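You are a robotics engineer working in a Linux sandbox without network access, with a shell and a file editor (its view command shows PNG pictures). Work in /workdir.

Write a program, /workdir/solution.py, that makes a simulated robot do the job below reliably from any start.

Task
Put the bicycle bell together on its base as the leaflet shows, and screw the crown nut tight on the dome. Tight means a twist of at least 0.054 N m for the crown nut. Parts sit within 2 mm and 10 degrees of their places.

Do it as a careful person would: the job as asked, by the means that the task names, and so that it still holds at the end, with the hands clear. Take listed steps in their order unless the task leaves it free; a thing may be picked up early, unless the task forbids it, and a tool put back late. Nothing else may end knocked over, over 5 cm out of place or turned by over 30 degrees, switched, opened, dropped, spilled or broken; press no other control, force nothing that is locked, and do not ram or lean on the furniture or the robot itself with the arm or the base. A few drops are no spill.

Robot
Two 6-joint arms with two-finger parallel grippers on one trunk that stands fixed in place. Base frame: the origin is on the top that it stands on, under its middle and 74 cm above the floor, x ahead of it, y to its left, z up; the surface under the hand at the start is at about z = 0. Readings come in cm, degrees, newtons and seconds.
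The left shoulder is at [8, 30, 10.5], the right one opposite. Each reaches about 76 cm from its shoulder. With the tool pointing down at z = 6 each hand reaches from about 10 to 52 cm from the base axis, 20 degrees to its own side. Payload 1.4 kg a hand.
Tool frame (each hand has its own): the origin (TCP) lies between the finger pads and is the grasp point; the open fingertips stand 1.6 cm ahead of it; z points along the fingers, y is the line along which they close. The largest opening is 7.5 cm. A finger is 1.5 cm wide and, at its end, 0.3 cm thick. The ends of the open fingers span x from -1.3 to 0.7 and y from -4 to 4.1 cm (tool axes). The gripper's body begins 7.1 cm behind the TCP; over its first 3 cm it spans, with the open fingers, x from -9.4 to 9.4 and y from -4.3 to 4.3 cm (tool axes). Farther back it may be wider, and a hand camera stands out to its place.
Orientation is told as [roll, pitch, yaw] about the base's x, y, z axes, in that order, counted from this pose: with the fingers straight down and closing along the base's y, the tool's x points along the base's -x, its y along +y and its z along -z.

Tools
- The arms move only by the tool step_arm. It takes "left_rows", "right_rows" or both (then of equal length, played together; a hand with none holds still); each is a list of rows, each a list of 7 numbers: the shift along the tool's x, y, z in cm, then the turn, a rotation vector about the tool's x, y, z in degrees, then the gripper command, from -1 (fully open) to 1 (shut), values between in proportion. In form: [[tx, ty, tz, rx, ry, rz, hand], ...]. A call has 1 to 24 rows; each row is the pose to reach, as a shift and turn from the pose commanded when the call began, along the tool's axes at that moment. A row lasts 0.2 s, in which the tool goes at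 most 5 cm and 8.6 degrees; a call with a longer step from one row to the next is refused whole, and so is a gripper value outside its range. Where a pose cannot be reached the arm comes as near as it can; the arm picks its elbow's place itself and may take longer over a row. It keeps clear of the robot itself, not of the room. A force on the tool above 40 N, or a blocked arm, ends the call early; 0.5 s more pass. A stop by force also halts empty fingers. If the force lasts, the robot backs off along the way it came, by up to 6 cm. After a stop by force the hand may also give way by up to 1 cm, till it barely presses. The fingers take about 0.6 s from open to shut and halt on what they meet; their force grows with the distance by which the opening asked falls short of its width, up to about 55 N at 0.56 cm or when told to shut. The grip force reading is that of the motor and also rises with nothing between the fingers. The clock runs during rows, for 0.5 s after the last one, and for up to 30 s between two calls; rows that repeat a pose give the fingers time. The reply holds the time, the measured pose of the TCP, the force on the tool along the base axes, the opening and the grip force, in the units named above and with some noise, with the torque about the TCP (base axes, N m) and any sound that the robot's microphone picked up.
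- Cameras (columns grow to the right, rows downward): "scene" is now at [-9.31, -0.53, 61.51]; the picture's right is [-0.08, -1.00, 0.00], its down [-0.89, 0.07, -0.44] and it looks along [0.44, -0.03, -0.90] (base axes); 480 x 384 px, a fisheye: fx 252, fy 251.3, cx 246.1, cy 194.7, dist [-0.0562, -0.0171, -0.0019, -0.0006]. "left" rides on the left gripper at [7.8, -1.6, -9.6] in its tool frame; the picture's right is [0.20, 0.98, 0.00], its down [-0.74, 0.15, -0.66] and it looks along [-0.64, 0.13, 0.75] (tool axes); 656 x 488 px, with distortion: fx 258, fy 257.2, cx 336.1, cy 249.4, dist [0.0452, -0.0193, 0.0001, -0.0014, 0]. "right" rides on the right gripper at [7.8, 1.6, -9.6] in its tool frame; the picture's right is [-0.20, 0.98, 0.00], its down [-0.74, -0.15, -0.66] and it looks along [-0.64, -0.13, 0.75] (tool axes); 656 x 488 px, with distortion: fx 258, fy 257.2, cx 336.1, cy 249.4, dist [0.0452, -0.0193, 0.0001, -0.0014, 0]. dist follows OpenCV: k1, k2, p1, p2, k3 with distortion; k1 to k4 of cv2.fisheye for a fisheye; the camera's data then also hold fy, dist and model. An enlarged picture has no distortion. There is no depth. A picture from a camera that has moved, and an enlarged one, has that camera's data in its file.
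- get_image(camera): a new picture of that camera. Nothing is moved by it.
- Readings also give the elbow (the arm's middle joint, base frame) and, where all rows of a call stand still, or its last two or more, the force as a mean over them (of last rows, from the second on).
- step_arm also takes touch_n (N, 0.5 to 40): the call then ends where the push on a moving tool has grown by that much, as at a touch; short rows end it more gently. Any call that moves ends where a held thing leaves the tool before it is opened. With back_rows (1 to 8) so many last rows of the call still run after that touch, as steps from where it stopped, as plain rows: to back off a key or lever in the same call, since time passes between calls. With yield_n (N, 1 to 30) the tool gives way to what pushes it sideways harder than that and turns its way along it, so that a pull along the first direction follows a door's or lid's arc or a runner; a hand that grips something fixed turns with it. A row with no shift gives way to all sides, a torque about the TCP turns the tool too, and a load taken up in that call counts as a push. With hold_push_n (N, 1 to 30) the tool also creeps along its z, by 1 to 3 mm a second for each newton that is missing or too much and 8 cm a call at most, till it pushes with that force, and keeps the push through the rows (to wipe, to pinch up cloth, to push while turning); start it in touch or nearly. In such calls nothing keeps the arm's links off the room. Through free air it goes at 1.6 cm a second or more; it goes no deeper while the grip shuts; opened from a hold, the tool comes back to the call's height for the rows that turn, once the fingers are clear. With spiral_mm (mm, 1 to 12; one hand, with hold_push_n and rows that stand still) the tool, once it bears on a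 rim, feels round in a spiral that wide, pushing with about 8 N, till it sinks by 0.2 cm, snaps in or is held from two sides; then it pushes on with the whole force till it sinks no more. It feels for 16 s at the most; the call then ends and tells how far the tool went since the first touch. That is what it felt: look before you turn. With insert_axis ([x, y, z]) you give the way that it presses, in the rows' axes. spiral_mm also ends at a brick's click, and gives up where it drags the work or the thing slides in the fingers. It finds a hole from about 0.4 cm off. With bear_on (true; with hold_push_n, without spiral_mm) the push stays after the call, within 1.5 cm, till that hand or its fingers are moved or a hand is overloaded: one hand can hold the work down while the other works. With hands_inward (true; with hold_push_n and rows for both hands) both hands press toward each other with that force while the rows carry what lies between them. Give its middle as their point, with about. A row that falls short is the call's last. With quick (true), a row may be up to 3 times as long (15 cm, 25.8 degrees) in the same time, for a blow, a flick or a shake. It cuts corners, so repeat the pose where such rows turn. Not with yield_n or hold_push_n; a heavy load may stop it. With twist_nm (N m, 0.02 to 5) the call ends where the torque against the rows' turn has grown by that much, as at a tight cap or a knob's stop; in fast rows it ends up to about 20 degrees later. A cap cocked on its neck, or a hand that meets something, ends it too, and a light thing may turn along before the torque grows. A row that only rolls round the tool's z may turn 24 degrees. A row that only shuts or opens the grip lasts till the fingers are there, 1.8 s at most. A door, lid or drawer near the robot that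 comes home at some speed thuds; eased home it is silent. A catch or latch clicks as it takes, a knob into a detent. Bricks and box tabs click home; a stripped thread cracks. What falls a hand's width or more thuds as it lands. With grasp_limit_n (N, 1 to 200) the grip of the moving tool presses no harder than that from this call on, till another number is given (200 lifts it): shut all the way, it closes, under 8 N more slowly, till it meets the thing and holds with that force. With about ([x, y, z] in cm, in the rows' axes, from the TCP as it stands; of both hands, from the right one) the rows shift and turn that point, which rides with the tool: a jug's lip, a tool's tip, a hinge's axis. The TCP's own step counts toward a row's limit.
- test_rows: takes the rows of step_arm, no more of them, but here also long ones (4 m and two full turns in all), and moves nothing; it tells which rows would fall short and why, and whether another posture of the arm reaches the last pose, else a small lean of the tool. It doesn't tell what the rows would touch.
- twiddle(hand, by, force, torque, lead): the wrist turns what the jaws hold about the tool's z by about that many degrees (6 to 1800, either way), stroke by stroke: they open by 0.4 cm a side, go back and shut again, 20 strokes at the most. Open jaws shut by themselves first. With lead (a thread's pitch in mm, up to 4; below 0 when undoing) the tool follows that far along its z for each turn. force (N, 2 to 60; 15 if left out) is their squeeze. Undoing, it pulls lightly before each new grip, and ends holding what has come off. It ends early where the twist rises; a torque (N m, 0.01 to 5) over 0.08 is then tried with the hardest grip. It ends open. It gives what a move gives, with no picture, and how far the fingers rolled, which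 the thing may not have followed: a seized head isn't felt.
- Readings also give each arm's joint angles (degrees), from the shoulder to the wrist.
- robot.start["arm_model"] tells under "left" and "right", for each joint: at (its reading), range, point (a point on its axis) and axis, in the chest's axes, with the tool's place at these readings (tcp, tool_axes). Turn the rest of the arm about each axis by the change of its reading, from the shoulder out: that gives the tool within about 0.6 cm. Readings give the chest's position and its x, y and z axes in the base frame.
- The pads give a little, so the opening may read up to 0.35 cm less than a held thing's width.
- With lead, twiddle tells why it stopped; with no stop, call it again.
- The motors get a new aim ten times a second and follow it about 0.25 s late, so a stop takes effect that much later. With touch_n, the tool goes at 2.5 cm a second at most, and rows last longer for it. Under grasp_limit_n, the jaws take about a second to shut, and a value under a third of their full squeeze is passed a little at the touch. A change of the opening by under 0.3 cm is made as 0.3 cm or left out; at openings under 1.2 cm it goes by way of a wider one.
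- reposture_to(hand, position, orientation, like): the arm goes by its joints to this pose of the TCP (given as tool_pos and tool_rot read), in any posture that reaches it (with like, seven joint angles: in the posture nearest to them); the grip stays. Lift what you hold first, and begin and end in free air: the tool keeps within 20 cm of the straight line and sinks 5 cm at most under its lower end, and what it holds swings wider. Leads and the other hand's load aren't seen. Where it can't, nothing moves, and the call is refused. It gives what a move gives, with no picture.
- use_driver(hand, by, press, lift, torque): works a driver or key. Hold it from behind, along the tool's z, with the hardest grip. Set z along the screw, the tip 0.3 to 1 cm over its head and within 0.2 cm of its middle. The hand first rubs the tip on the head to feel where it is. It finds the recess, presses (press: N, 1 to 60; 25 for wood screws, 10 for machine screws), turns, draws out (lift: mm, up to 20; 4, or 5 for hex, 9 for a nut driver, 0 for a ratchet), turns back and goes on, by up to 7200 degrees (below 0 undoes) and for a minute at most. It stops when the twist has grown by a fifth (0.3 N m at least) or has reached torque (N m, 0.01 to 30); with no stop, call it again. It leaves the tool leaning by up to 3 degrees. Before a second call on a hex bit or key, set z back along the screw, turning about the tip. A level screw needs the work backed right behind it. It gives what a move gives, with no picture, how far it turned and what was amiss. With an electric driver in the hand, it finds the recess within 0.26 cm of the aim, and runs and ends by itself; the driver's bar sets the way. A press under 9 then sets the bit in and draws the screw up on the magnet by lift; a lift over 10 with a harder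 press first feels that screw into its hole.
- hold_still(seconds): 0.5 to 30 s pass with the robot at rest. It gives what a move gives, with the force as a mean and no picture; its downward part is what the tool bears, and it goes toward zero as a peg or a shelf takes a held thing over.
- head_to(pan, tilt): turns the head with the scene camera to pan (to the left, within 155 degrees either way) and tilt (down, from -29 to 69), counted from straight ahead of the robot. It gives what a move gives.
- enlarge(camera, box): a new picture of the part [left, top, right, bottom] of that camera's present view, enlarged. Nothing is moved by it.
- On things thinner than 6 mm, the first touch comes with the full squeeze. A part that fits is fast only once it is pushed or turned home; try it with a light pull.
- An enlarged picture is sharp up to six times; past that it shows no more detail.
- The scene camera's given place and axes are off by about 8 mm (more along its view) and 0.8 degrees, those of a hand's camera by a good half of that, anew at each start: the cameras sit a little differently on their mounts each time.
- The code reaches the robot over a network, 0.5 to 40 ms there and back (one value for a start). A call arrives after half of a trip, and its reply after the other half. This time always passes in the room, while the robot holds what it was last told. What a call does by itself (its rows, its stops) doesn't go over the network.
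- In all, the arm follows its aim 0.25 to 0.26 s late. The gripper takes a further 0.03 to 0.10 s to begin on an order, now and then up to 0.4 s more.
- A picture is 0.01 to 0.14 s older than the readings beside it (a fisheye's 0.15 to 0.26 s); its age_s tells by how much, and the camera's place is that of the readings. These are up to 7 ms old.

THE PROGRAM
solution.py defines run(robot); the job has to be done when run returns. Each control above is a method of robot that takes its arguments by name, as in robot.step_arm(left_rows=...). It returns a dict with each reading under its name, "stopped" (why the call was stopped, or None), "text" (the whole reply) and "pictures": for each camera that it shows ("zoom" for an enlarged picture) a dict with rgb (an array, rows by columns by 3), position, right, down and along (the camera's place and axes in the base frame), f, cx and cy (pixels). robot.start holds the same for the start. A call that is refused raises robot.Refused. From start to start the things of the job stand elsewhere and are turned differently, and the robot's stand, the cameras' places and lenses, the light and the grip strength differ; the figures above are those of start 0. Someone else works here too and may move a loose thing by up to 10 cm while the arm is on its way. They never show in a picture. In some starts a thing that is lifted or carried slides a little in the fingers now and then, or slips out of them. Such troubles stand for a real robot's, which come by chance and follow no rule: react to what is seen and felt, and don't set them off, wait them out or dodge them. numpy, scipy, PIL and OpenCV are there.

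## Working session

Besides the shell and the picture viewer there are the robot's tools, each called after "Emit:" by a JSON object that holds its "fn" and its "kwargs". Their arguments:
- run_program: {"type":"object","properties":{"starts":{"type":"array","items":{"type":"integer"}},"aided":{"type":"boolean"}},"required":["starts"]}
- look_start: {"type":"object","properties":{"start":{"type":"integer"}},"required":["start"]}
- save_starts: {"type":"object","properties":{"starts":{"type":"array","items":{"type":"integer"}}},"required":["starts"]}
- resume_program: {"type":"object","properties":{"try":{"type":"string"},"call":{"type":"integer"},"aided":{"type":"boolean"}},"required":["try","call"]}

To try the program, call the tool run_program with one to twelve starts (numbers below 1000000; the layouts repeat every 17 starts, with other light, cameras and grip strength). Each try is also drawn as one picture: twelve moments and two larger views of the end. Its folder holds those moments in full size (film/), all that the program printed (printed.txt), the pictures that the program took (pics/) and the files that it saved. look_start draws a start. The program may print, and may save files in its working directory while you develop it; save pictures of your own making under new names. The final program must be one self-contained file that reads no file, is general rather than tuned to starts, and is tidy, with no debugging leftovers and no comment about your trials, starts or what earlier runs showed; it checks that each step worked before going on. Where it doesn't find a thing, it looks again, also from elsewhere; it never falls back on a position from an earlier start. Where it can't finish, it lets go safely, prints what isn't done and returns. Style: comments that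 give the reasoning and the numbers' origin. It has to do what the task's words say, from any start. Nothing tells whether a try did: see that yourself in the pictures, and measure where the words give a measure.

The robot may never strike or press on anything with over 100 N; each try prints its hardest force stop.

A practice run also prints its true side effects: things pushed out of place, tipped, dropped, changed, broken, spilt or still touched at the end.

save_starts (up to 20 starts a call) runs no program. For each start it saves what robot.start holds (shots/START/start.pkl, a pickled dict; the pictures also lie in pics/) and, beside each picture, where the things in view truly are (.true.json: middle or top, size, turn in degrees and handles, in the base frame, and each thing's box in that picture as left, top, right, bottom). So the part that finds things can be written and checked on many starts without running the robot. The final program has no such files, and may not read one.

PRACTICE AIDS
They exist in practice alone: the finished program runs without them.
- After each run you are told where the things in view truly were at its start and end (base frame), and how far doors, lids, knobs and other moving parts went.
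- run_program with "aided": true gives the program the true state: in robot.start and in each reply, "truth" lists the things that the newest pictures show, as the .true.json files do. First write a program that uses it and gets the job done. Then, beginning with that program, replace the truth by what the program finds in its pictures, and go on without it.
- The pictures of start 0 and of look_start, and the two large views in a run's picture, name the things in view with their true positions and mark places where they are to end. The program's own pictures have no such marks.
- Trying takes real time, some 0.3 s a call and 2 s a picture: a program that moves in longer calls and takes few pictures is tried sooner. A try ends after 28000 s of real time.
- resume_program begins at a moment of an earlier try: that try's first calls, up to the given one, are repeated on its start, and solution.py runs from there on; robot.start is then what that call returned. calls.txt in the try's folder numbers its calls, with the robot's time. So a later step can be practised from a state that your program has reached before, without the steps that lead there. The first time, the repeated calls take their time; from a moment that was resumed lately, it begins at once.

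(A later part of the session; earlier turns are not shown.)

```bash
cd /workdir && sed -n 471,960p solution.py
```

```text
# ----------------------------------------------------------------------------------------------
# Pictures, and fitting solids to the edges in them.
# ----------------------------------------------------------------------------------------------

def camera_pose(data):
    axes = np.stack([data["right"], data["down"], data["along"]], 1)
    return pose(data["position"], Rotation.from_matrix(axes).as_matrix())


def box_around(lens, camera, point, span):
    """The box in a camera's own, distorted view that covers `span` cm to each side of the point, or None."""
    seen = apply(inv(camera), point)
    if seen[2] < 0.3 * norm(seen):
        return None
    K = np.array([[lens["f"], 0, lens["cx"]], [0, lens.get("fy", lens["f"]), lens["cy"]], [0, 0, 1.0]])
    project = cv2.fisheye.projectPoints if lens.get("model") == "fisheye" else cv2.projectPoints
    middle = project(seen[None, None], np.zeros(3), np.zeros(3), K, np.array(lens["dist"], float))[0].ravel()
    size = np.array(lens["rgb"].shape[1::-1])
    if (middle < 10).any() or (middle > size - 10).any():
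        return None
    # Pictures are sharp up to six times, so a smaller box would show nothing more.
    half = np.clip(span * lens["f"] / seen[2] * size / size[1], size / 12, size / 2)
    middle = np.clip(middle, half, size - half)
    return [int(v) for v in np.r_[middle - half, middle + half]]


class Picture:
    """An enlarged picture, which has no distortion; `camera` is the best guess of its camera's pose."""

    def __init__(self, data, camera, cast=(0.0, 0.0)):
        self.rgb = np.asarray(data["rgb"], np.float32)
        self.height, self.width = self.rgb.shape[:2]
        self.f = np.array([data["f"], data.get("fy", data["f"])], float)
        self.centre = np.array([data["cx"], data["cy"]], float)
        self.camera, self.cast = camera, cast
        self.maps, self.rim = {}, None

    def pixels(self, points):
        return self.project(apply(inv(self.camera), points))

    def ground(self, pixels, height):
        """Where the pixels' rays meet the level plane at that height."""
        rays = self.rays(pixels) @ self.camera[:3, :3].T
        return self.camera[:3, 3] + rays * (height - self.camera[2, 3]) / np.minimum(rays[..., 2:], -1e-3)

    def project(self, points):
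        return points[..., :2] / np.maximum(points[..., 2:], 1e-3) * self.f + self.centre

    def rays(self, pixels):
        flat = (np.asarray(pixels, float) - self.centre) / self.f
        return np.concatenate([flat, np.ones_like(flat[..., :1])], -1)

    def inside(self, pixels, margin=0):
        return ((pixels >= margin) & (pixels <= np.array([self.width, self.height]) - 1 - margin)).all(-1)

    def read(self, pixels, image=None):
        grid = pixels.reshape(len(pixels), -1, 2).astype(np.float32, copy=False)
        image = self.rgb if image is None else image
        values = cv2.remap(image, grid, None, cv2.INTER_LINEAR, borderMode=cv2.BORDER_REPLICATE)
        return values.reshape(pixels.shape[:-1] + image.shape[2:])


def enlarged(robot, name, lens, camera, cast, point, span):
    """A new, enlarged picture around the point, or None if that is out of the camera's view."""
    box = box_around(lens, camera, point, span)
    return box and Picture(robot.enlarge(camera=name, box=box)["pictures"]["zoom"], camera, cast)


def hidden(points, triangles, slack=0.03):
    """Which points lie behind one of the triangles, as seen from the origin."""
    normal = np.cross(triangles[:, 1] - triangles[:, 0], triangles[:, 2] - triangles[:, 0])
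    reach = (normal * triangles[:, 0]).sum(1)
    facing = (reach < -1e-9) & (triangles[:, :, 2].min(1) > 0.1)
    triangles, normal, reach = triangles[facing], normal[facing], reach[facing]
    corners = (triangles[..., :2] / triangles[..., 2:]).astype(np.float32)
    flat = (points[:, :2] / points[:, 2:]).astype(np.float32)
    low, high = corners.min(1), corners.max(1)
    u, v = flat[:, :1], flat[:, 1:]
    i, j = np.nonzero((u >= low[:, 0]) & (u <= high[:, 0]) & (v >= low[:, 1]) & (v <= high[:, 1]))
    a = corners[j] - flat[i, None]
    b = np.roll(a, -1, 1)
    within = (a[..., 0] * b[..., 1] - a[..., 1] * b[..., 0] <= 0).all(1)
    i, j = i[within], j[within]
    behind = ((points[i] * normal[j]).sum(1) - reach[j]) / norm(normal[j], axis=1) < -slack / 3
    behind &= (1 - reach[j] / np.minimum((points[i] * normal[j]).sum(1), -1e-12)) * points[i, 2] > slack
    result = np.zeros(len(points), bool)
    result[i[behind]] = True
    return result


def in_sight(camera, points, screens):
    """Which points, given in the room's axes, the screens leave open to a camera with that pose."""
    return ~hidden(apply(inv(camera), points), apply(inv(camera), screens.triangles))


def visible_edges(picture, solid, T, screens=None, count=400):
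    """About `count` points on the edges that show: their edge, share along it, place, and normal in the picture."""
    view = inv(picture.camera)
    T = view @ T
    ends = apply(T, solid.ends)
    facing = np.einsum("ekj,ej->ek", solid.normals @ T[:3, :3].T, ends.mean(1)) < 0
    shows = np.where(solid.sharp, facing.any(1), facing[:, 0] != facing[:, 1]) & (ends[:, :, 2].min(1) > 1)
    pixels = picture.project(ends)
    shows &= (pixels.max(1) > 0).all(1) & (pixels.min(1) < (picture.width, picture.height)).all(1)
    edges = np.nonzero(shows)[0]
    run = pixels[edges, 1] - pixels[edges, 0]
    length = norm(run, axis=1)
    total = np.cumsum(np.minimum(length, 2 * picture.width))
    if not len(edges) or total[-1] < 8:
        return np.zeros(0, int), np.zeros(0), np.zeros((0, 3)), np.zeros((0, 2))
    step = max(2.0, total[-1] / (1.5 * count))
    marks = np.arange(step / 2, total[-1], step)
    k = np.searchsorted(total, marks)
    share = 1 - (total[k] - marks) / np.diff(total, prepend=0)[k]
    edges = edges[k]
    points = solid.ends[edges, 0] * (1 - share[:, None]) + solid.ends[edges, 1] * share[:, None]
    seen = apply(T, points)
    triangles = apply(T, solid.triangles)
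    if screens is not None:
        triangles = np.concatenate([triangles, apply(view, screens.triangles)])
    good = picture.inside(picture.project(seen), 3) & ~hidden(seen, triangles)
    across = unit(run[k][:, ::-1] * (1, -1))
    if picture.rim is not None:
        good &= np.abs((picture.read(picture.project(seen), picture.rim)[..., :2] * across).sum(1)) < 0.97
    return edges[good], share[good], points[good], across[good]


def edge_candidates(picture, pixels, across, reach, blur):
    """For each pixel, the three clearest edges within `reach` along its normal: distances and weights."""
    pad = int(3 * blur + 2)
    steps = np.arange(-reach - pad, reach + pad + 1.0)
    along = across[:, ::-1] * (1, -1)
    grid = (pixels[:, None, None] + steps[None, :, None, None] * across[:, None, None]
            + np.arange(-2.0, 2.1)[None, None, :, None] * along[:, None, None] * min(blur, 1.0))
    profile = picture.read(grid).mean(2)
    k = np.arange(-pad + 1, pad)
    bell = np.exp(-0.5 * (k / blur) ** 2)
    slope = cv2.filter2D(profile, -1, (k * bell / np.abs(k * bell).sum() * 2)[None].astype(np.float32))
    shade = cv2.filter2D(profile, -1, (bell / bell.sum())[None].astype(np.float32)).mean(2) + 25.0
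    power = norm(slope, axis=2)
    left, middle, right = power[:, pad - 1:-pad - 1], power[:, pad:-pad], power[:, pad + 1:-pad + 1]
    contrast = np.where((middle > left) & (middle >= right), middle / shade[:, pad:-pad], 0)
    place = steps[pad:-pad] + 0.5 * (left - right) / np.minimum(left - 2 * middle + right, -1e-6)
    best = np.argsort(-contrast, 1)[:, :3]
    contrast, place = np.take_along_axis(contrast, best, 1), np.take_along_axis(place, best, 1)
    # Grain makes steps of up to about 4 % of the brightness; an edge of 25 % is as sure as any.
    weight = np.clip((contrast - 0.04) / 0.21, 0, 1) * np.minimum(1, 2.5 * contrast / np.maximum(contrast[:, :1], 1e-6))
    return np.where(weight > 0, place, 1e3), weight


def match(distance, weight, moved, width):
    """Takes the likeliest candidate of each edge point; gives its distance and a weight that drops outliers."""
    gap = distance - moved[:, None]
    merit = weight / (1 + (gap / width) ** 2) ** 2
    best = merit.argmax(1)[:, None]
    return np.take_along_axis(gap, best, 1)[:, 0], np.take_along_axis(merit, best, 1)[:, 0]


def pixel_rates(picture, T, points, across):
    """How far each edge point moves along its normal per cm of shift and degree of turn in the solid's axes."""
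    T = inv(picture.camera) @ T
    seen = apply(T, points)
    pull = across * picture.f / seen[:, 2:]
    pull = np.c_[pull, -(pull * seen[:, :2]).sum(1) / seen[:, 2]] @ T[:3, :3]
    return np.c_[pull, np.radians(np.cross(points, pull))]


class Fit:
    """A fitted pose, the share of the solid's visible edges that the picture bears out, and their number."""

    def __init__(self, T, support=0.0, count=0, covariance=None):
        self.T, self.support, self.count, self.covariance, self.score = T, support, count, covariance, 0.0
        self.pictures = None

    @property
    def merit(self):
        """The support, less for few edges: those of a solid that is mostly hidden are easily borne out by chance."""
        return self.support * self.count / (self.count + 30.0)

    def unless(self, other):
        """This fit, unless the other one, which had more freedom, is clearly better."""
        return other if other.merit > self.merit + 0.045 else self


def refine(pictures, solid, T, doubt, screens=None, prior=None, reaches=(10, 5, 3), count=400):
    """Fits a pose to the pictures' edges. `doubt` says how far it may lie from `prior`, along and about the room's axes."""
    prior = T if prior is None else prior
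    axes = np.kron(np.eye(2), prior[:3, :3])
    stiffness = axes.T @ np.diag(np.asarray(doubt, float) ** -2.0) @ axes
    for reach in reaches:
        views = []
        for picture in pictures:
            _, _, points, across = visible_edges(picture, solid, T, screens, count)
            if len(points) >= 12:
                pixels = picture.pixels(apply(T, points))
                found = edge_candidates(picture, pixels, across, reach, 1.0 if reach < 6 else 1.5)
                views.append((picture, points, across, pixels, *found))
        if not views:
            return Fit(T)
        for width in np.geomspace(reach * 0.6, max(reach * 0.25, 1.0), 6):
            H, pull, borne = stiffness.copy(), stiffness @ offset(T, prior), []
            for picture, points, across, pixels, distance, weight in views:
                moved = ((picture.pixels(apply(T, points)) - pixels) * across).sum(1)
                gap, merit = match(distance, weight, moved, width)
                J = pixel_rates(picture, T, points, across)
                # Neighbouring edge points err alike, so all of them count as some 60 measurements of 0.5 px.
                W = merit * min(1.0, 60.0 / len(points)) / 0.5 ** 2
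                H, pull = H + (J.T * W) @ J, pull + (J.T * W) @ gap
                borne.append(match(distance, np.sqrt(weight), moved, 2.0)[1])
            step = np.linalg.solve(H, pull)
            T = T @ pose(step[:3], step[3:])
    borne = np.concatenate(borne)
    return Fit(T, borne.mean(), len(borne), inv(H))


def edge_maps(picture, shrink):
    """For eight directions, how clearly an edge with that normal passes each pixel of the shrunken picture."""
    if shrink not in picture.maps:
        small = cv2.resize(picture.rgb, None, fx=1 / shrink, fy=1 / shrink, interpolation=cv2.INTER_AREA)
        tones = np.log(cv2.GaussianBlur(small, (0, 0), 0.7) + 25.0)
        du, dv = (cv2.Sobel(tones, -1, *d, scale=0.25) for d in ((1, 0), (0, 1)))
        power = (du * du + dv * dv).sum(2) + 1e-9
        clear = np.clip((np.sqrt(power) - 0.04) / 0.2, 0, 1)
        maps = []
        for angle in np.arange(8) * np.pi / 8:
            share = ((du * np.cos(angle) + dv * np.sin(angle)) ** 2).sum(2) / power
            response = (clear * share ** 4).astype(np.float32)
            # Less the surroundings' mean, so that a patch full of edges doesn't match everything.
            maps.append(cv2.GaussianBlur(response, (0, 0), 0.8) - 0.7 * cv2.blur(response, (13, 13)))
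        picture.maps[shrink] = maps
    return picture.maps[shrink]


def sweep(picture, solid, T, shifts, screens, shrink):
    """How well the solid's edges, moved by each of the shifts, meet the picture's; and how many edge points show."""
    _, _, points, across = visible_edges(picture, solid, T, screens, 200)
    if len(points) < 12:
        return np.zeros(shifts.shape[:-1], np.float32), 0
    # The shifts are many, so they are kept in single precision and worked on in place.
    middle = apply(inv(picture.camera) @ T, solid.middle())
    seen = shifts @ np.float32(picture.camera[:3, :3])
    seen += np.float32(middle)
    moves = seen[..., :2] / np.maximum(seen[..., 2:], 1e-3)
    moves -= np.float32(middle[:2] / middle[2])
    moves *= np.float32(picture.f / shrink)
    r = int(min(np.abs(moves).max(), picture.width / shrink)) + 2
    maps = [np.pad(m, r + 1) for m in edge_maps(picture, shrink)]
    cells = np.round((picture.pixels(apply(T, points)) + 0.5) / shrink - 0.5).astype(int) + 1
    bins = np.round(np.arctan2(across[:, 1], across[:, 0]) * 8 / np.pi).astype(int) % 8
    score = sum(maps[k][v:v + 2 * r + 1, u:u + 2 * r + 1] for (u, v), k in zip(cells, bins)) / len(points)
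    return picture.read(moves + r, score), len(points)


def search(pictures, solid, guesses, spans, doubt, screens=None, tries=4, rough=False):
    """Fits near each guess, which may be off by up to the two or three vectors in `spans`. The best fit comes first.

    Rough guesses, 10 degrees apart, are compared with coarser pictures, and only unlike ones are followed up.
    """
    middle, starts = apply(guesses[0], solid.middle()), []
    scales = np.array([picture.f[0] / max(norm(middle - picture.camera[:3, 3]), 1.0) for picture in pictures])
    shrinks = np.clip(scales * solid.size() / (40 if rough else 70), 1, 8 if rough else 4).astype(int)
    # The shifts lie a pixel apart, as far as half a million of them allow.
    steps = np.minimum(2 * (norm(spans, axis=1) / (shrinks / scales).min()).astype(int) + 3, int(5e5 ** (1 / len(spans))))
    marks = np.ix_(*(np.linspace(-1, 1, count, dtype=np.float32) for count in steps))
    shifts = sum(mark[..., None] * span for mark, span in zip(marks, np.float32(spans)))
    nearness = 1 - 0.1 * sum(mark ** 2 for mark in marks)
    for T in guesses:
        scores, counts = zip(*(sweep(p, solid, T, shifts, screens, shrink) for p, shrink in zip(pictures, shrinks)))
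        score = np.average(scores, 0, np.sqrt(counts, dtype=np.float32) + 1e-6) * nearness
        peaks = np.flatnonzero(score >= maximum_filter(score, 5))
        peaks = peaks[np.argsort(-score.flat[peaks])[:tries]]
        starts += [(score.flat[k], shifted(T, shifts.reshape(-1, 3)[k])) for k in peaks]
    chosen = []
    for _, T in sorted(starts, key=lambda start: -start[0]):
        gaps = (offset(other, T) for other in chosen)
        if not rough or all(norm(gap[3:]) > 25 or norm(gap[:3]) > 0.4 * solid.size() for gap in gaps):
            chosen.append(T)
        if len(chosen) == tries:
            break
    reaches = (2 + 2 * shrinks.max(), *([7] if shrinks.max() > 4 else []), 4, 3)
    return sorted((refine(pictures, solid, T, doubt, screens, reaches=reaches, count=250) for T in chosen),
                  key=lambda fit: -fit.merit)


def search_around(picture, solid, T, lean, radius, screens):
    """The best fit within `radius` of pose T, and turned from it by up to about `lean` degrees around each axis."""
    axes, doubt = radius * picture.camera[:3, :3].T, (2, 2, 2, 6, 6, 6)
    guesses = [shifted(T @ pose(turn=turn), depth / 3 * axes[2])
               for turn in product({0, -lean, lean}, repeat=3) for depth in range(-2, 3)]
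    return refine([picture], solid, search([picture], solid, guesses, axes[:2], doubt, screens, tries=6)[0].T, doubt, screens,
                  reaches=(5, 3))


def flat(radius):
    """Spans for a search along the ground."""
    return np.eye(3)[:2] * radius


# ----------------------------------------------------------------------------------------------
# Finding a part in a picture: colour says where to look, edges say what lies there and how.
# ----------------------------------------------------------------------------------------------

FOUND = 0.45  # in close-ups, a part that is there scores 0.65 and more, and other things below 0.3


def colour_cast(picture, board):
    """What light and camera add to the colours, judged by the board's."""
    grid = np.array(list(product(np.linspace(-1, 1, 21), repeat=2))) * BOARD_HALF
    pixels = picture.pixels(apply(board, at_height(grid, BOARD_TOP)))
    tones = np.log(picture.read(pixels) + 8.0)
    casts = tones[:, ::2] - tones[:, 1:2] - WOOD
    casts = casts[picture.inside(pixels) & (norm(casts, axis=1) < 0.17)]
    return np.median(casts, 0) if len(casts) > 20 else np.zeros(2)


def tinted(picture, colour, girth):
    """The picture shrunk until `girth` cm make 8 pixels, as 1 where it has that colour; and how far it was shrunk."""
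    middle = picture.ground(np.array([picture.width, picture.height]) / 2, 1.0)
    shrink = max(1.0, girth * picture.f[0] / apply(inv(picture.camera), middle)[2] / 8)
    tones = np.log(cv2.resize(picture.rgb, None, fx=1 / shrink, fy=1 / shrink, interpolation=cv2.INTER_AREA) + 8.0)
    # A median follows the step between table and board, and passes over what is as small as the thing sought.
    light = tones.mean(2) - cv2.medianBlur(np.uint8(40 * tones.mean(2)), 19) / 40
    tints = np.dstack([tones[..., ::2] - tones[..., 1:2] - picture.cast, light])
    return ((tints > colour[0]) & (tints < colour[1])).all(2).astype(np.float32), shrink


def silhouette(picture, solid):
    corners = apply(inv(picture.camera), solid.triangles)
    facing = (np.cross(corners[:, 1], corners[:, 2]) * corners[:, 0]).sum(1) < 0
    corners = picture.project(corners[facing & (corners[..., 2].min(1) > 1)])
    corners = corners[(corners.max(1) > 0).all(1) & (corners.min(1) < (picture.width, picture.height)).all(1)]
    mask = np.zeros(picture.rgb.shape[:2], np.float32)
    for triangle in corners.astype(np.int32):
        cv2.fillConvexPoly(mask, triangle, 1)
    return cv2.dilate(mask, np.ones((7, 7), np.uint8))


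def patches(picture, colour, girth, screens=None):
    """Where patches of that colour and about that many cm across stand out: (clearness, pixel), the clearest first."""
    mask, shrink = tinted(picture, colour, girth)
    if screens is not None:
        mask *= 1 - cv2.resize(silhouette(picture, screens), mask.shape[::-1], interpolation=cv2.INTER_AREA)
    near, far = (cv2.GaussianBlur(mask, (0, 0), blur, borderType=cv2.BORDER_REPLICATE) for blur in (2.5, 6.0))
    score = near - 1.3 * far
    rows, columns = np.nonzero((score >= maximum_filter(score, 9)) & (score > 0.04))
    # A patch that goes on further than any part does is likely a line, such as the shadow of an edge.
    around = np.zeros((29, 29), np.uint8)
    score -= 0.4 * cv2.dilate(near, cv2.circle(around, (14, 14), 14, 1))
    return sorted(zip(score[rows, columns], (np.c_[columns, rows] + 0.5) * shrink), key=lambda patch: -patch[0])


def judge(picture, part, fit, screens):
    """Scores a fit by the edges that it explains, less those it doesn't, and by the part's colour.

    A part that is there scores 0.6 to 1.5. Parts mostly lie upright, which settles close calls.
    """
    dots = apply(fit.T, part.dots[::3])
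    pixels = picture.pixels(dots)
    pixels = pixels[picture.inside(pixels) & in_sight(picture.camera, dots, screens)]
    mask, shrink = tinted(picture, part.colour, part.girth)
    colour = picture.read((pixels + 0.5) / shrink - 0.5, mask).mean() if len(pixels) else 0.0
    # Asked for that many points, visible_edges gives one every 2 pixels.
    length = 2 * len(visible_edges(picture, part.solid, fit.T, screens, 10000)[0])
    length *= apply(inv(picture.camera), dots[0])[2] / picture.f[0] / part.size
    # Edges shorter than twice the part's size, as of a part that is mostly hidden, are borne out by chance too often.
    evidence = np.sqrt(length) * min(1.0, length / 2)
    fit.score = (fit.support - (0.35 if tilt_of(fit.T) < 30 else 0.4)) * evidence * min(1.0, 0.1 + 2.5 * colour)
    return fit


def outlines(picture, part, screens):
    """Like patches, but by the part's edges, which takes longer. It finds a part whose patch runs into a shadow."""
    guesses = shifted(part.lying(part.rests[0]), picture.ground(np.array([picture.width, picture.height]) / 2, 0.0))
    fits = search([picture], part.solid, guesses, flat(13), (0.6, 0.6, 0.6, 5, 5, 10), tries=3, rough=True)
    return [(0.3 * fit.score, picture.pixels(apply(fit.T, part.middle))) for fit in fits
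            if judge(picture, part, fit, screens).score > FOUND]


def identify(picture, part, point, radius, screens):
    """How the part may lie, if it rests within `radius` of a point on the floor. The likeliest fit comes first."""
    fits = []
    for rest in part.rests:
        fits += search([picture], part.solid, shifted(part.lying(rest), point), flat(radius), (0.6, 0.6, 0.6, 5, 5, 10),
                       screens, tries=2 if fits else 4, rough=True)
    return sorted((judge(picture, part, fit, screens) for fit in fits), key=lambda fit: -fit.score)


def tumbled(picture, part, point, radius, screens):
    """The same for a part that may be turned any way at all, as after a fall: its patch of colour says which to try."""
    mask, shrink = tinted(picture, part.colour, 0.7 * part.girth)
    eye, height, spots = picture.camera[:3, 3], point[2] + part.size / 4, np.argwhere(mask)[:, ::-1]
    spots = picture.ground((spots + 0.5) * shrink, height)
    middles = (picture.ground(pixel, height) for _, pixel in patches(picture, part.colour, part.girth, screens))
    middle = next((middle for middle in middles if norm((middle - point)[:2]) < radius + part.size / 2), None)
    if middle is None:
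        return []
    for _ in range(3):
        middle = np.r_[spots[norm(spots - middle, axis=1) < 0.7 * part.size], [middle]].mean(0)
    spins = pose(middle, turn_between(UP, eye - middle)) @ np.array([level(0, 0, 0, yaw) for yaw in range(0, 360, 10)])
    poses, overlaps = [], []
    for side in part.sides:
        T = pose(turn=turn_between(side, UP))
        shadow = thinned(apply(T, part.dots) * (1, 1, 0), part.girth / 10)
        poses += list(spins @ shifted(T, -np.r_[shadow.mean(0)[:2], apply(T, part.middle)[2]]))
        pixels = picture.pixels((shadow - shadow.mean(0)) @ spins[:, :3, :3].swapaxes(1, 2) + middle)
        overlaps += list((picture.read((pixels + 0.5) / shrink - 0.5, mask) - 0.35).sum(1))
    ranked, fits, doubt = np.array(poses)[np.argsort(overlaps)[::-1]], [], (0.6, 0.6, 0.6, 10, 10, 10)
    # Shadows add to a dark part's patch, so poses that overlap it less well have their chance, too.
    for guesses in (ranked[:12], ranked[12:50], ranked[50:200]):
        for fit in search([picture], part.solid, guesses, flat(0.25 * part.size), doubt, screens, rough=True):
            depths = [shifted(fit.T, unit(eye - middle) * nearer) for nearer in (0, 0.8, -0.8, 1.6, -1.6)]
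            fits.append(search([picture], part.solid, depths, flat(0.5), doubt, screens, tries=2)[0])
    return sorted((judge(picture, part, fit, screens) for fit in fits), key=lambda fit: -fit.score)


def lean_of(part, T):
    """The turn, in the room's axes, that would lay the part on the nearest of its resting faces."""
    ups = np.concatenate([part.spins[:, :3, :3] @ rest for rest in part.rests]) @ T[:3, :3].T
    return turn_between(ups[ups[:, 2].argmax()], UP)


def ribs_show(picture, T):
    """From 0.2 to 1, how plainly the spring's turns show. A shadow along an edge has its shape and colour, but no ribs."""
    facing = bearing(apply(inv(T), picture.camera[:3, 3])[1:] - (0, COIL_RADIUS))
    lines = [[(x * COIL_PITCH, *across) for x in np.arange(-4, 4, 1 / 6)]
             for across in circle(COIL_RADIUS, (0, COIL_RADIUS), 3, (facing - 30, facing + 30))]
    power = np.abs(np.fft.rfft(picture.read(picture.pixels(apply(T, lines))).mean(-1))) ** 2
    # Eight turns were sampled. Mere grain has up to 1/4 of its power near their frequency; ribs have over 1/2.
    return np.clip(4 * power[:, 7:10].sum() / (power[:, 3:].sum() + 1e-6) - 1, 0.2, 1)


def holes_show(picture, part, T, screens):
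    """From 0.4 to 1.6, how well the holes are where pose T has them. Little else tells gear and nut from upside down."""
    fit = refine([picture], part.solid.markings(), T, (0.01,) * 6, screens, reaches=(3,))
    return 0.4 + 1.2 * fit.support if fit.count else 1.0


def polish(picture, part, fit, screens, room):
    """Finds out, in a close-up, whether the part lies flat or leans on something, such as the board's edge."""
    middle, eye = apply(fit.T, part.middle), picture.camera[:3, 3]
    flat_down = swung(fit.T, middle, lean_of(part, fit.T))
    depths = [shifted(flat_down, unit(eye - middle) * nearer) for nearer in (0, 0.7, -0.7)]
    best = search([picture], part.solid, depths, flat(0.5), (0.6, 0.6, 0.6, 0.1, 0.1, 8), screens, tries=3)[0]
    leanings = room.leanings(part, room.grounded(part, flat_down, eye))
    if best.support < 0.7 or len(leanings) > 1:
        turns = np.concatenate([circle(8 * k, n=6 * k) for k in (1, 2, 3, 4)])
        guesses = [swung(T, apply(T, part.middle), (*turn, yaw))
                   for T, turn, yaw in product(depths[:2], turns, (0,) if part.round else (-7, 0, 7))]

        def merit(fit):
            # Three more degrees of freedom gain about 0.03 by chance. A lean that nothing known explains counts less.
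            odd = norm(leanings + lean_of(part, fit.T), axis=1).min()
            return fit.merit - min(0.03 + 0.004 * odd, 0.1) * (fit is not best)
        leaning = search([picture], part.solid, guesses, flat(0.7), (0.6, 0.6, 0.6, 10, 10, 10), screens, tries=15)
        best = max([best, fit, *leaning], key=merit)
    judge(picture, part, best, screens)
    best.score *= ribs_show(picture, best.T) if part.colour is BLACK else holes_show(picture, part, best.T, screens)
    return best


def mark_rim(picture, board):
    """Notes where the board's rim runs in the picture. It would bear out any straight edge, so those along it don't count."""
    picture.rim, rim = None, np.zeros_like(picture.rgb)
    T = refine([picture], RIM, board, (0.2, 0.2, 0.05, 0.1, 0.1, 0.3), reaches=(20, 8)).T
    _, _, points, across = visible_edges(picture, RIM, T, count=10000)
    for pixel, normal in zip(picture.pixels(apply(T, points)).round().astype(int), across):
        cv2.circle(rim, pixel.tolist(), 5, normal.tolist(), -1)
    picture.rim = rim


def scrutinise(picture, part, point, radius, screens, room):
    """The likeliest fit of the part in a close-up, within `radius` of a point on the floor."""
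    mark_rim(picture, room.board)
    fits = identify(picture, part, point, radius, screens)
    fits = [polish(picture, part, fit, screens, room) for fit in fits[:4] if fit.score > fits[0].score - 0.5]
    if max(fit.score for fit in fits) < 0.7:
        fits += [polish(picture, part, fit, screens, room) for fit in tumbled(picture, part, point, radius, screens)[:2]
                 if fit.score > 0.2]
    best = max(fits, key=lambda fit: fit.score)
    if part.round and not part.two_faced and best.score > 0.2:
        # Upside down it has nearly the same outline.
        over = polish(picture, part, Fit(turned(best.T, part.middle, (180, 0, 0))), screens, room)
        other, best = sorted((best, over), key=lambda fit: fit.score)
        if tilt_of(best.T) > 45 and other.score > 0.8 * best.score:
            best.score = min(best.score, FOUND + 0.05)  # which asks for a look from another side
    return best


# ----------------------------------------------------------------------------------------------
# The arms: their kinematics, what their readings get wrong, and their moves.
```

```bash
cd /workdir && sed -n 961,1385p solution.py
```

```text
# ----------------------------------------------------------------------------------------------

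class Trouble(Exception):
    """A step didn't work out."""


class NoWay(Trouble):
    """A hand can't get somewhere, and hasn't tried."""


class Stuck(Trouble):
    """A part can't be taken as it lies."""


class Lost(Trouble):
    """A part is nowhere to be seen."""


class Chain:
    """An arm's joints as robot.start gives them. Its methods work on many poses at once."""

    def __init__(self, start, side):
        model, chest = start["arm_model"][side], pose(start["chest position"], np.transpose(start["chest axes"]))
        self.used = used = norm(model["axis"], axis=1) > 0.5
        self.rest, self.limits = np.array(model["at"])[used], np.array(model["range"])[used]
        self.points = apply(chest, np.array(model["point"])[used])
        self.axes = unit(np.array(model["axis"])[used] @ chest[:3, :3].T)
        self.tool = chest @ pose(model["tcp"], Rotation.from_matrix(np.transpose(model["tool_axes"])).as_matrix())
        self.crosses = np.cross(np.eye(3), self.axes[:, None])

    def forward(self, angles):
        """The tool's poses, and a point on each joint's axis and that axis."""
        turns = np.radians(np.atleast_2d(angles) - self.rest)[..., None, None]
        spins = np.eye(3) + np.sin(turns) * self.crosses + (1 - np.cos(turns)) * (self.crosses @ self.crosses)
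        T, points, axes = np.tile(np.eye(4), (len(turns), 1, 1)), [], []
        for spin, point, axis in zip(spins.swapaxes(0, 1), self.points, self.axes):
            points.append(T[:, :3, :3] @ point + T[:, :3, 3])
            axes.append(T[:, :3, :3] @ axis)
            T[:, :3, :3] = T[:, :3, :3] @ spin
            T[:, :3, 3] = points[-1] - T[:, :3, :3] @ point
        return T @ self.tool, np.stack(points, 1), np.stack(axes, 1)

    def guess(self, poses):
        """The first and the last joint are nearly upright, so they follow the bearing and the yaw."""
        angles = np.tile(self.rest, (len(poses), 1))
        swing = np.degrees(np.arctan2(*(poses[:, :2, 3] - self.points[0, :2]).T[::-1]))
        angles[:, 0] += swing * np.sign(self.axes[0, 2])
        angles[:, -1] += wrap(yaw_of(poses @ inv(self.tool)) - swing) * np.sign(self.axes[-1, 2])
        return angles

    def inverse(self, poses, near=None):
        """Joint angles in the posture of the start, by Newton's method; NaN where there are none."""
        poses = np.reshape(poses, (-1, 4, 4))
        angles, busy = self.guess(poses) if near is None else near.copy(), np.arange(len(poses))
        for _ in range(25):
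            T, points, axes = self.forward(angles[busy])
            turn = Rotation.from_matrix(poses[busy, :3, :3] @ T[:, :3, :3].swapaxes(1, 2)).as_rotvec()
            miss = np.c_[poses[busy, :3, 3] - T[:, :3, 3], 10 * turn]
            J = np.concatenate([np.cross(axes, T[:, None, :3, 3] - points), 10 * axes], 2)
            step = np.linalg.solve(J @ J.swapaxes(1, 2) + 1e-3 * np.eye(6), J @ miss[..., None])[..., 0]
            angles[busy] += np.degrees(step * 0.4 / np.maximum(np.abs(step).max(1, keepdims=True), 0.4))
            busy = busy[norm(miss, axis=1) > 1e-2]
            if not len(busy):
                break
        angles[busy] = np.nan
        return self.rest + wrap(angles - self.rest)

    def leeway(self, angles):
        """The degrees that the tightest joint has left."""
        return np.nan_to_num(np.minimum(angles - self.limits[:, 0], self.limits[:, 1] - angles).min(-1), nan=-99)


class Arm:
    """One arm. Poses given to it and told by it are true ones, unless they are called readings or aims.

    The readings' errors are learnt by a Kalman filter from every sight of the bell's base. Its state
    holds an offset for each joint, a shift and turn of the whole arm, one of the hand, and the play
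    of the joints, which is forgotten as the arm moves. With their spreads as below, that tells the
    hand's place to about 0.5 mm and 0.15 degrees.
    """

    SPREAD = np.array([0.5, 0.5, 0.7, 3.0, 1.5, 2.0, 2.0, 1.5, 0.3, 0.8, 0.6, 2.0,
                       0.1, 0.1, 0.2, 0.4, 0.4, 0.4, 0.06, 0.06, 0.04, 0.15, 0.15, 0.15])
    PLAY = slice(18, 24)

    def __init__(self, robot, side):
        self.robot, self.side, self.chain = robot, side, Chain(robot.start, side)
        self.state, self.covariance = np.zeros(24), np.diag(self.SPREAD ** 2)
        self.lens, self.cast = robot.start["pictures"][side], np.zeros(2)
        self.outward = np.sign(self.chain.points[0, 1])
        self.angles, self.trail = None, []  # the trail holds the postures by which the arm has left its home
        self.read(robot.start)
        self.aim, self.opening = self.reading, 7.5
        self.mount = inv(self.reading) @ camera_pose(self.lens)

    def read(self, reply):
        turn = Rotation.from_euler("xyz", reply[self.side + "_tool_rot"], degrees=True).as_matrix()
        self.reading = pose(reply[self.side + "_tool_pos"], turn @ FINGERS_DOWN)
        self.width, self.force = reply[self.side + "_gripper_width"], np.array(reply[self.side + "_ft_force"])
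        self.twist = -self.reading[:3, 2] @ reply[self.side + "_ft_torque"]
        # The pose is told more finely than the joints' angles are.
        coarse = np.array([reply[self.side + "_joint angles"]], float)[:, self.chain.used]
        before, self.angles = self.angles, self.chain.inverse(self.reading, coarse)[0]
        if before is not None:
            kept = np.ones(24)
            kept[self.PLAY] = np.exp(-norm(self.angles - before) / 8.0)
            self.state *= kept
            self.covariance = self.covariance * np.outer(kept, kept) + np.diag(self.SPREAD ** 2 * (1 - kept ** 2))

    def ends(self, state):
        """The errors of the whole arm and of the hand, as poses."""
        shoulder = self.chain.points[0]
        return (pose(shoulder + state[6:9] + state[18:21], state[9:12]) @ pose(-shoulder),
                pose(state[12:15], state[15:18] + state[21:24]))

    def poses_at(self, angles, state=None):
        state = self.state if state is None else state
        whole, hand = self.ends(state)
        return whole @ self.chain.forward(angles + state[:6])[0] @ hand

    def angles_for(self, poses):
        whole, hand = self.ends(self.state)
        return self.chain.inverse(inv(whole) @ np.array(poses) @ inv(hand)) - self.state[:6]

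    def leeway(self, angles):
        """The degrees that the tightest joint has left: its motor, and its link, which is known 1 degree less well."""
        leeway = self.chain.leeway(angles)
        k = np.nonzero(leeway > 0)[0]
        if len(k):
            links = self.chain.inverse(self.poses_at(angles[k]), angles[k])
            leeway[k] = np.minimum(leeway[k], self.chain.leeway(links) - 1.0)
        return leeway

    @property
    def tool(self):
        return self.poses_at(self.angles)[0]

    def solid(self, angles=None):
        """The hand and, roughly, the links."""
        angles = self.angles if angles is None else angles
        joints = self.chain.forward(angles)[1][0]
        solid = (fingers(self.width) + block(*BODY[0]) + block(*BODY[1])).at(self.poses_at(angles)[0])
        for start, end in zip(joints[:4], joints[1:5]):
            solid += tube(start, end, ARM_RADIUS)
        return solid.mute()

    def doubt(self, shift, yaw):
        """Allows for the base, which poses are counted from, to have moved on the table by about that much."""
        self.covariance[[6, 7, 11], [6, 7, 11]] += np.square([shift, shift, yaw])

    def learn(self, T, fit):
        """Takes in that a thing whose pose is T seemed to be at fit.T."""
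        seen = inv(self.tool) @ fit.T
        for _ in range(2):
            def miss(state):
                return offset(T, self.poses_at(self.angles, state)[0] @ seen)
            H = np.stack([miss(self.state + step) - miss(self.state) for step in np.eye(24) * 0.01], 1) / 0.01
            gain = self.covariance @ H.T @ inv(H @ self.covariance @ H.T + 2 * fit.covariance)
            self.state = self.state - gain @ miss(self.state)
            self.covariance = self.covariance - gain @ H @ self.covariance

    def look(self, point, span):
        picture = enlarged(self.robot, self.side, self.lens, self.tool @ self.mount, self.cast, point, span)
        if picture is None:
            raise Trouble(f"{np.round(point)} is out of the {self.side} camera's view")
        return picture

    def wide_view(self):
        data = self.robot.enlarge(camera=self.side, box=[0, 0, *self.lens["rgb"].shape[1::-1]])["pictures"]["zoom"]
        return Picture(data, self.tool @ self.mount, self.cast)

    def aim_for(self, T):
        aim = self.chain.forward(self.angles_for(T))[0][0]
        if np.isnan(aim).any():
            raise NoWay(f"the {self.side} hand can't reach {np.round(T[:3, 3], 1)}")
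        return aim

    def send(self, control, aims, **options):
        """Hands aims to one of the robot's controls, as rows."""
        grip, rows, turn = float(np.clip(1 - self.opening / 3.75, -1, 1)), [], np.zeros(3)
        for aim in aims:
            way = offset(self.aim, aim)
            # Past 180 degrees the turn has to go on growing, or the robot takes it the other way round.
            turn = min(way[3:], way[3:] - 360 * unit(way[3:]), key=lambda option: norm(option - turn))
            rows.append([*map(float, way[:3]), *map(float, turn), grip])
        try:
            return control(**{self.side + "_rows": rows}, **options)
        except self.robot.Refused as refusal:
            raise Trouble(f"a move was refused: {refusal}") from None

    def shortfall(self, aims):
        """The robot's own word on why the arm wouldn't get through the aims; empty if it would."""
        text = self.send(self.robot.test_rows, aims[::-(len(aims) // 24 + 1)][::-1])["text"]
        return text if "fall short" in text else ""

    def play(self, aims, opening=None, exact=True, **options):
        """Sends the motors through the aims, one a row. Unless `exact`, the robot may trim those that it can't reach."""
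        self.opening = self.opening if opening is None else opening
        for first in range(0, len(aims), 24):
            reply = self.send(self.robot.step_arm, aims[first:first + 24], **options)
            self.read(reply)
            self.aim = aims[first:first + 24][-1]
            if reply["stopped"] or exact and "out of reach" in reply["text"]:
                self.aim = self.reading
                raise Trouble(f"the {self.side} hand stopped short ({reply['stopped'] or 'out of reach'})")

    def path(self, corners, pace=3.0):
        """Aims that lead straight, in joint angles, from corner to corner, by about `pace` cm a row at the most."""
        aims, here = [], self.chain.inverse(self.aim, self.angles[None])[0]
        for corner in corners:
            fine = self.chain.forward(np.linspace(here, corner, 9))[0]
            steps = np.array([offset(a, b) for a, b in zip(fine, fine[1:])])
            # A row may go 5 cm and 8.6 degrees; 2 degrees count as 1 cm.
            rows = int(8 * max(norm(steps[:, :3], axis=1).max(), norm(steps[:, 3:], axis=1).max() / 2) / pace) + 1
            aims += list(self.chain.forward(np.linspace(here, corner, rows + 1)[1:])[0])
            here = corner
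        return aims + aims[-1:]

    def swing(self, aims):
        """A move through free air, where the hand comes to rest within 0.2 cm and 0.8 degrees of its aim.

        If it is a little further off, the robot has trimmed the aim; if it is much further, it has met something.
        """
        self.play(aims, exact=False)
        lag = offset(self.reading, self.aim)
        if norm(lag[:3]) > 2.0:
            self.aim = self.reading
            raise Trouble(f"the {self.side} hand was held up on its way")
        self.aim = self.reading @ pose(np.clip(lag[:3], -0.2, 0.2), np.clip(lag[3:], -0.8, 0.8))

    def glide(self, aim, pace=2.0):
        """A short move to an aim, straight in the room."""
        way = offset(self.aim, aim)
        rows = int(max(norm(way[:3]), norm(way[3:]) / 2) / pace) + 1
        self.play([self.aim @ pose(way[:3] * k / rows, way[3:] * k / rows) for k in range(1, rows + 1)] + [aim])

    def nudge(self, shift, turn=(0, 0, 0), pivot=None, pace=2.0):
        """Moves the hand by so much, along and about the room's axes.

        The hand's lag behind its aim is kept, as friction needs it, but no more of it than makes about
        6 N: the arm gives 1 mm for 2 N downward and for 0.7 N sideways.
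        """
        tool, lag = self.tool, self.aim[:3, 3] - self.reading[:3, 3]
        goal = shifted(swung(tool, tool[:3, 3] if pivot is None else pivot, turn), shift)
        aim = self.aim_for(goal) @ inv(self.reading) @ self.aim
        self.glide(shifted(aim, np.clip(lag, (-0.6, -0.6, -0.3), (0.6, 0.6, 1.5)) - lag), pace)

    def settle(self, T, point, tolerance=0.03, pace=2.0):
        """Moves until the tool's `point` is where pose T has it; friction leaves each move about 1 mm off."""
        for attempt in range(6):
            here = apply(self.tool, point)
            miss, turn = apply(T, point) - here, rotvec(T[:3, :3] @ self.tool[:3, :3].T)
            if norm(miss) < tolerance and norm(turn) < 0.6:
                break
            self.nudge(miss * (1.0 if attempt == 0 else 0.7), turn * (norm(turn) > 0.4), here, pace)

    @property
    def pressing(self):
        """Whether something holds the hand above its aim; friction alone does so by up to about 0.2 cm."""
        return self.reading[2, 3] - self.aim[2, 3] > 0.22 and self.force[2] > 2.5

    def ease(self):
        """Takes the load off fingertips that bear on something. Else one of them sticks, and shutting moves the hand."""
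        if self.pressing:
            self.glide(shifted(self.reading, 0.14 * UP))

    def open_to(self, opening):
        self.play([self.aim] * 3, min(opening, 7.5))

    def grasp(self, force):
        """Shuts the fingers, and waits until they have come to rest."""
        for _ in range(4):
            before = self.width
            self.play([self.aim] * 3, 0.0, grasp_limit_n=force)
            if abs(self.width - before) < 0.1:
                break


# ----------------------------------------------------------------------------------------------
# What stands in the way, and how far a hand keeps from it.
# ----------------------------------------------------------------------------------------------


def outside(*beyond):
    """The distance from a convex body, given how far a point lies beyond each of its faces."""
    beyond = np.stack(beyond)
    return np.sqrt((np.maximum(beyond, 0) ** 2).sum(0)) + np.minimum(beyond.max(0), 0)


def box_gap(points, low, high):
    return outside(*np.moveaxis(np.maximum(low - points, points - high), -1, 0))


def hand_gap(points, narrow, wide, slot=3.0):
    """The distance of points, in the tool's axes, from a hand whose fingers move between two openings.

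    Only what comes no deeper than `slot` between the fingers counts as clear of them.
    """
    x, y, z = np.moveaxis(points, -1, 0)
    back, inner, outer = (np.interp(z, FINGER[:, 0], FINGER[:, k]) for k in (1, 2, 3))
    # The fingers' ends are said to reach x = 0.7; the factors allow for the slant of the back and outer faces.
    finger = outside(z - TIP, FINGER[0, 0] - z, x - 0.7, 0.75 * (back - x), 0.95 * (np.abs(y) - wide / 2 - outer),
                     np.minimum(narrow / 2 + inner - np.abs(y), z - TIP + slot))
    return np.minimum(finger, np.minimum(*(box_gap(points, *box) for box in BODY.astype(points.dtype))))


def hand_corners(tools, wide):
    """The corners of the fingers and of the gripper's body, for each pose."""
    ends = np.array([(x, y * side, z) for z, back, _, y in FINGER[[1, -3, -2, -1]] for x in (back, FRONT) for side in (1, -1)])
    ends = ends + np.broadcast_to(wide, len(tools))[:, None, None] * np.sign(ends) * (0, 0.5, 0)
    body = np.broadcast_to([corner for box in BODY for corner in product(*box.T)], (len(tools), 16, 3))
    corners = np.concatenate([ends, body], 1)
    # What lies far from the fingertips is less closely known, and counts as 0.5 cm lower.
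    return corners @ tools[:, :3, :3].swapaxes(1, 2) + tools[:, None, :3, 3] - 0.5 * (corners[..., 2:] < -3) * UP


def in_axes_of(poses, points):
    return ((points - poses[:, None, :3, 3]) @ poses[:, :3, :3]).astype(np.float32)


def link_gaps(arm, angles, points):
    """How far the forearm and wrist keep from the points, for each set of joint angles."""
    joints = arm.chain.forward(angles)[1]
    spots = np.concatenate([joints[:, 2:5], (joints[:, 2:3] + joints[:, 3:4]) / 2], 1)
    return cKDTree(thinned(points, 1.5)).query(spots)[0].min(1) - ARM_RADIUS


class Room:
    """The things around the hands, each as a cloud of points."""

    def __init__(self):
        self.clouds = {"mast": MAST.dots(1.0)}
        self.board = self.bell = None

    def floor(self, points, inset=0.0):
        """The height of the board or the table under each point."""
        on_board = (np.abs(apply(inv(self.board), points)[..., :2]) < BOARD_HALF - inset).all(-1)
        return np.where(on_board, BOARD_TOP - TABLE_TOP, 0.0)

    def bearer(self, points, inset=0.0):
        """The same, with the board's pegs and the base's plinth."""
        heights, on_board = self.floor(points, inset), apply(inv(self.board), points)[..., :2]
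        for x, y, radius, top in PEGS:
            heights += top * (norm(on_board - (x, y), axis=-1) < radius - inset / 6)
        on_plinth = (np.abs(apply(inv(self.bell), points)[..., :2]) < PLINTH[:2] - inset).all(-1)
        return np.where(on_plinth, PLINTH[2] - TABLE_TOP, heights)

    def grounded(self, part, T, eye):
        """The pose, slid along the line of sight to the nearest place where something bears the part.

        One picture tells little about distance. Things count as 0.3 cm smaller than they are, so that a
        part which lies against them isn't taken to lie on them.
        """
        shifts = np.outer(np.arange(-2.0, 2.0, 0.04), unit(apply(T, part.middle) - eye))
        points = apply(T, part.dots[::2]) + shifts[:, None]
        free = (points[..., 2] - self.bearer(points, 0.3)).min(1)
        borne = shifts[(free >= 0) & (free < 0.04)]
        return shifted(T, borne[norm(borne, axis=1).argmin()]) if len(borne) else T

    def leanings(self, part, T):
        """The turns from pose T that let the part's centre sink the lowest, there or 0.6 cm to any side; and none."""
        centre = apply(T, part.dots.mean(0))
        turns = np.array([(*turn, 0) for lean in range(4, 37, 3) for turn in circle(lean)] + [(0, 0, 0)])
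        dots = (apply(T, thinned(part.dots, 0.25)) - centre) @ Rotation.from_rotvec(-turns, degrees=True).as_matrix()
        found = [turns[-1]]
        for shift in np.r_[[(0, 0)], circle(0.3, n=6), circle(0.6, n=6)]:
            heights = (self.bearer(dots + centre + np.r_[shift, 0]) - dots[..., 2]).max(1)
            if norm(turns[heights.argmin()] - found, axis=1).min() > 6:
                found.append(turns[heights.argmin()])
        return found

    def cloud(self, without=None):
        return np.concatenate([points for name, points in self.clouds.items() if name != without])

    def headroom(self, tools, wide):
        """How far the hand's lowest corner is above the floor, for each pose."""
        corners = hand_corners(tools, wide)
        return (corners[..., 2] - self.floor(corners)).min(1)

    def gaps(self, tools, narrow, wide, without=None):
        """For poses that lie close together, how far the fingers keep from all things; the body keeps 0.5 cm more."""
        tips = tools[:, :3, 3] + TIP * tools[:, :3, 2]
        points = self.cloud(without)
        points = points[points[:, 2] > tips[:, 2].min() - 1.0]
        far = norm(points - tips.mean(0), axis=1)
        points = np.concatenate([points[far < 4.5], thinned(points[far < 24], 0.8)])
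        narrow, wide = (np.broadcast_to(w, len(tools))[:, None].astype(np.float32) for w in (narrow, wide))
        gaps = []
        for k in range(0, len(tools), 50):
            seen = in_axes_of(tools[k:k + 50], points)
            gap = hand_gap(seen, narrow[k:k + 50], wide[k:k + 50]) - np.clip(-0.25 * (seen[..., 2] + 3), 0, 0.5)
            gaps.append(gap.min(1, initial=9.0))
        return np.concatenate(gaps)

    def clearance(self, arm, angles, load=None):
        """The least distance of hand, load and arm from all things, for each set of joint angles."""
        tools = arm.poses_at(angles)
        gaps = np.minimum(self.headroom(tools, arm.width), link_gaps(arm, angles, self.cloud()))
        points = thinned(self.cloud(load and load.part.name), 0.5)
        for k, tool in enumerate(tools):
            seen = apply(inv(tool), points[norm(points - tool[:3, 3], axis=1) < 23])
            gaps[k] = hand_gap(seen, arm.width, max(arm.width, arm.opening)).min(initial=gaps[k])
            if load:
                dots = load.part.dots
                gaps[k] = box_gap(apply(inv(load.held), seen), dots.min(0), dots.max(0)).min(initial=gaps[k])
        return gaps

    def path_gap(self, arm, corners, load=None):
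        """By how much straight lines in joint angles keep further from all things than the 1.2 cm they should."""
        angles = np.concatenate([np.linspace(a, b, int(np.abs(b - a).max() / 1.5) + 3)
                                 for a, b in zip(corners, corners[1:])])
        gaps = self.clearance(arm, angles, load)
        # Where the path begins or ends close to something, it only has to come no closer.
        way = np.r_[0, np.cumsum(norm(np.diff(arm.poses_at(angles)[:, :3, 3], axis=0), axis=1))]
        wanted = np.minimum(1.2, np.minimum(gaps[0] - 0.15 + 0.2 * way, gaps[-1] - 0.15 + 0.2 * (way[-1] - way)))
        return (gaps - wanted).min()


# ----------------------------------------------------------------------------------------------
# Choosing a hand, a grip and a way.
# ----------------------------------------------------------------------------------------------

MOST_LEAN = 43.0  # beyond that, the gripper's body comes lower than its fingertips
```

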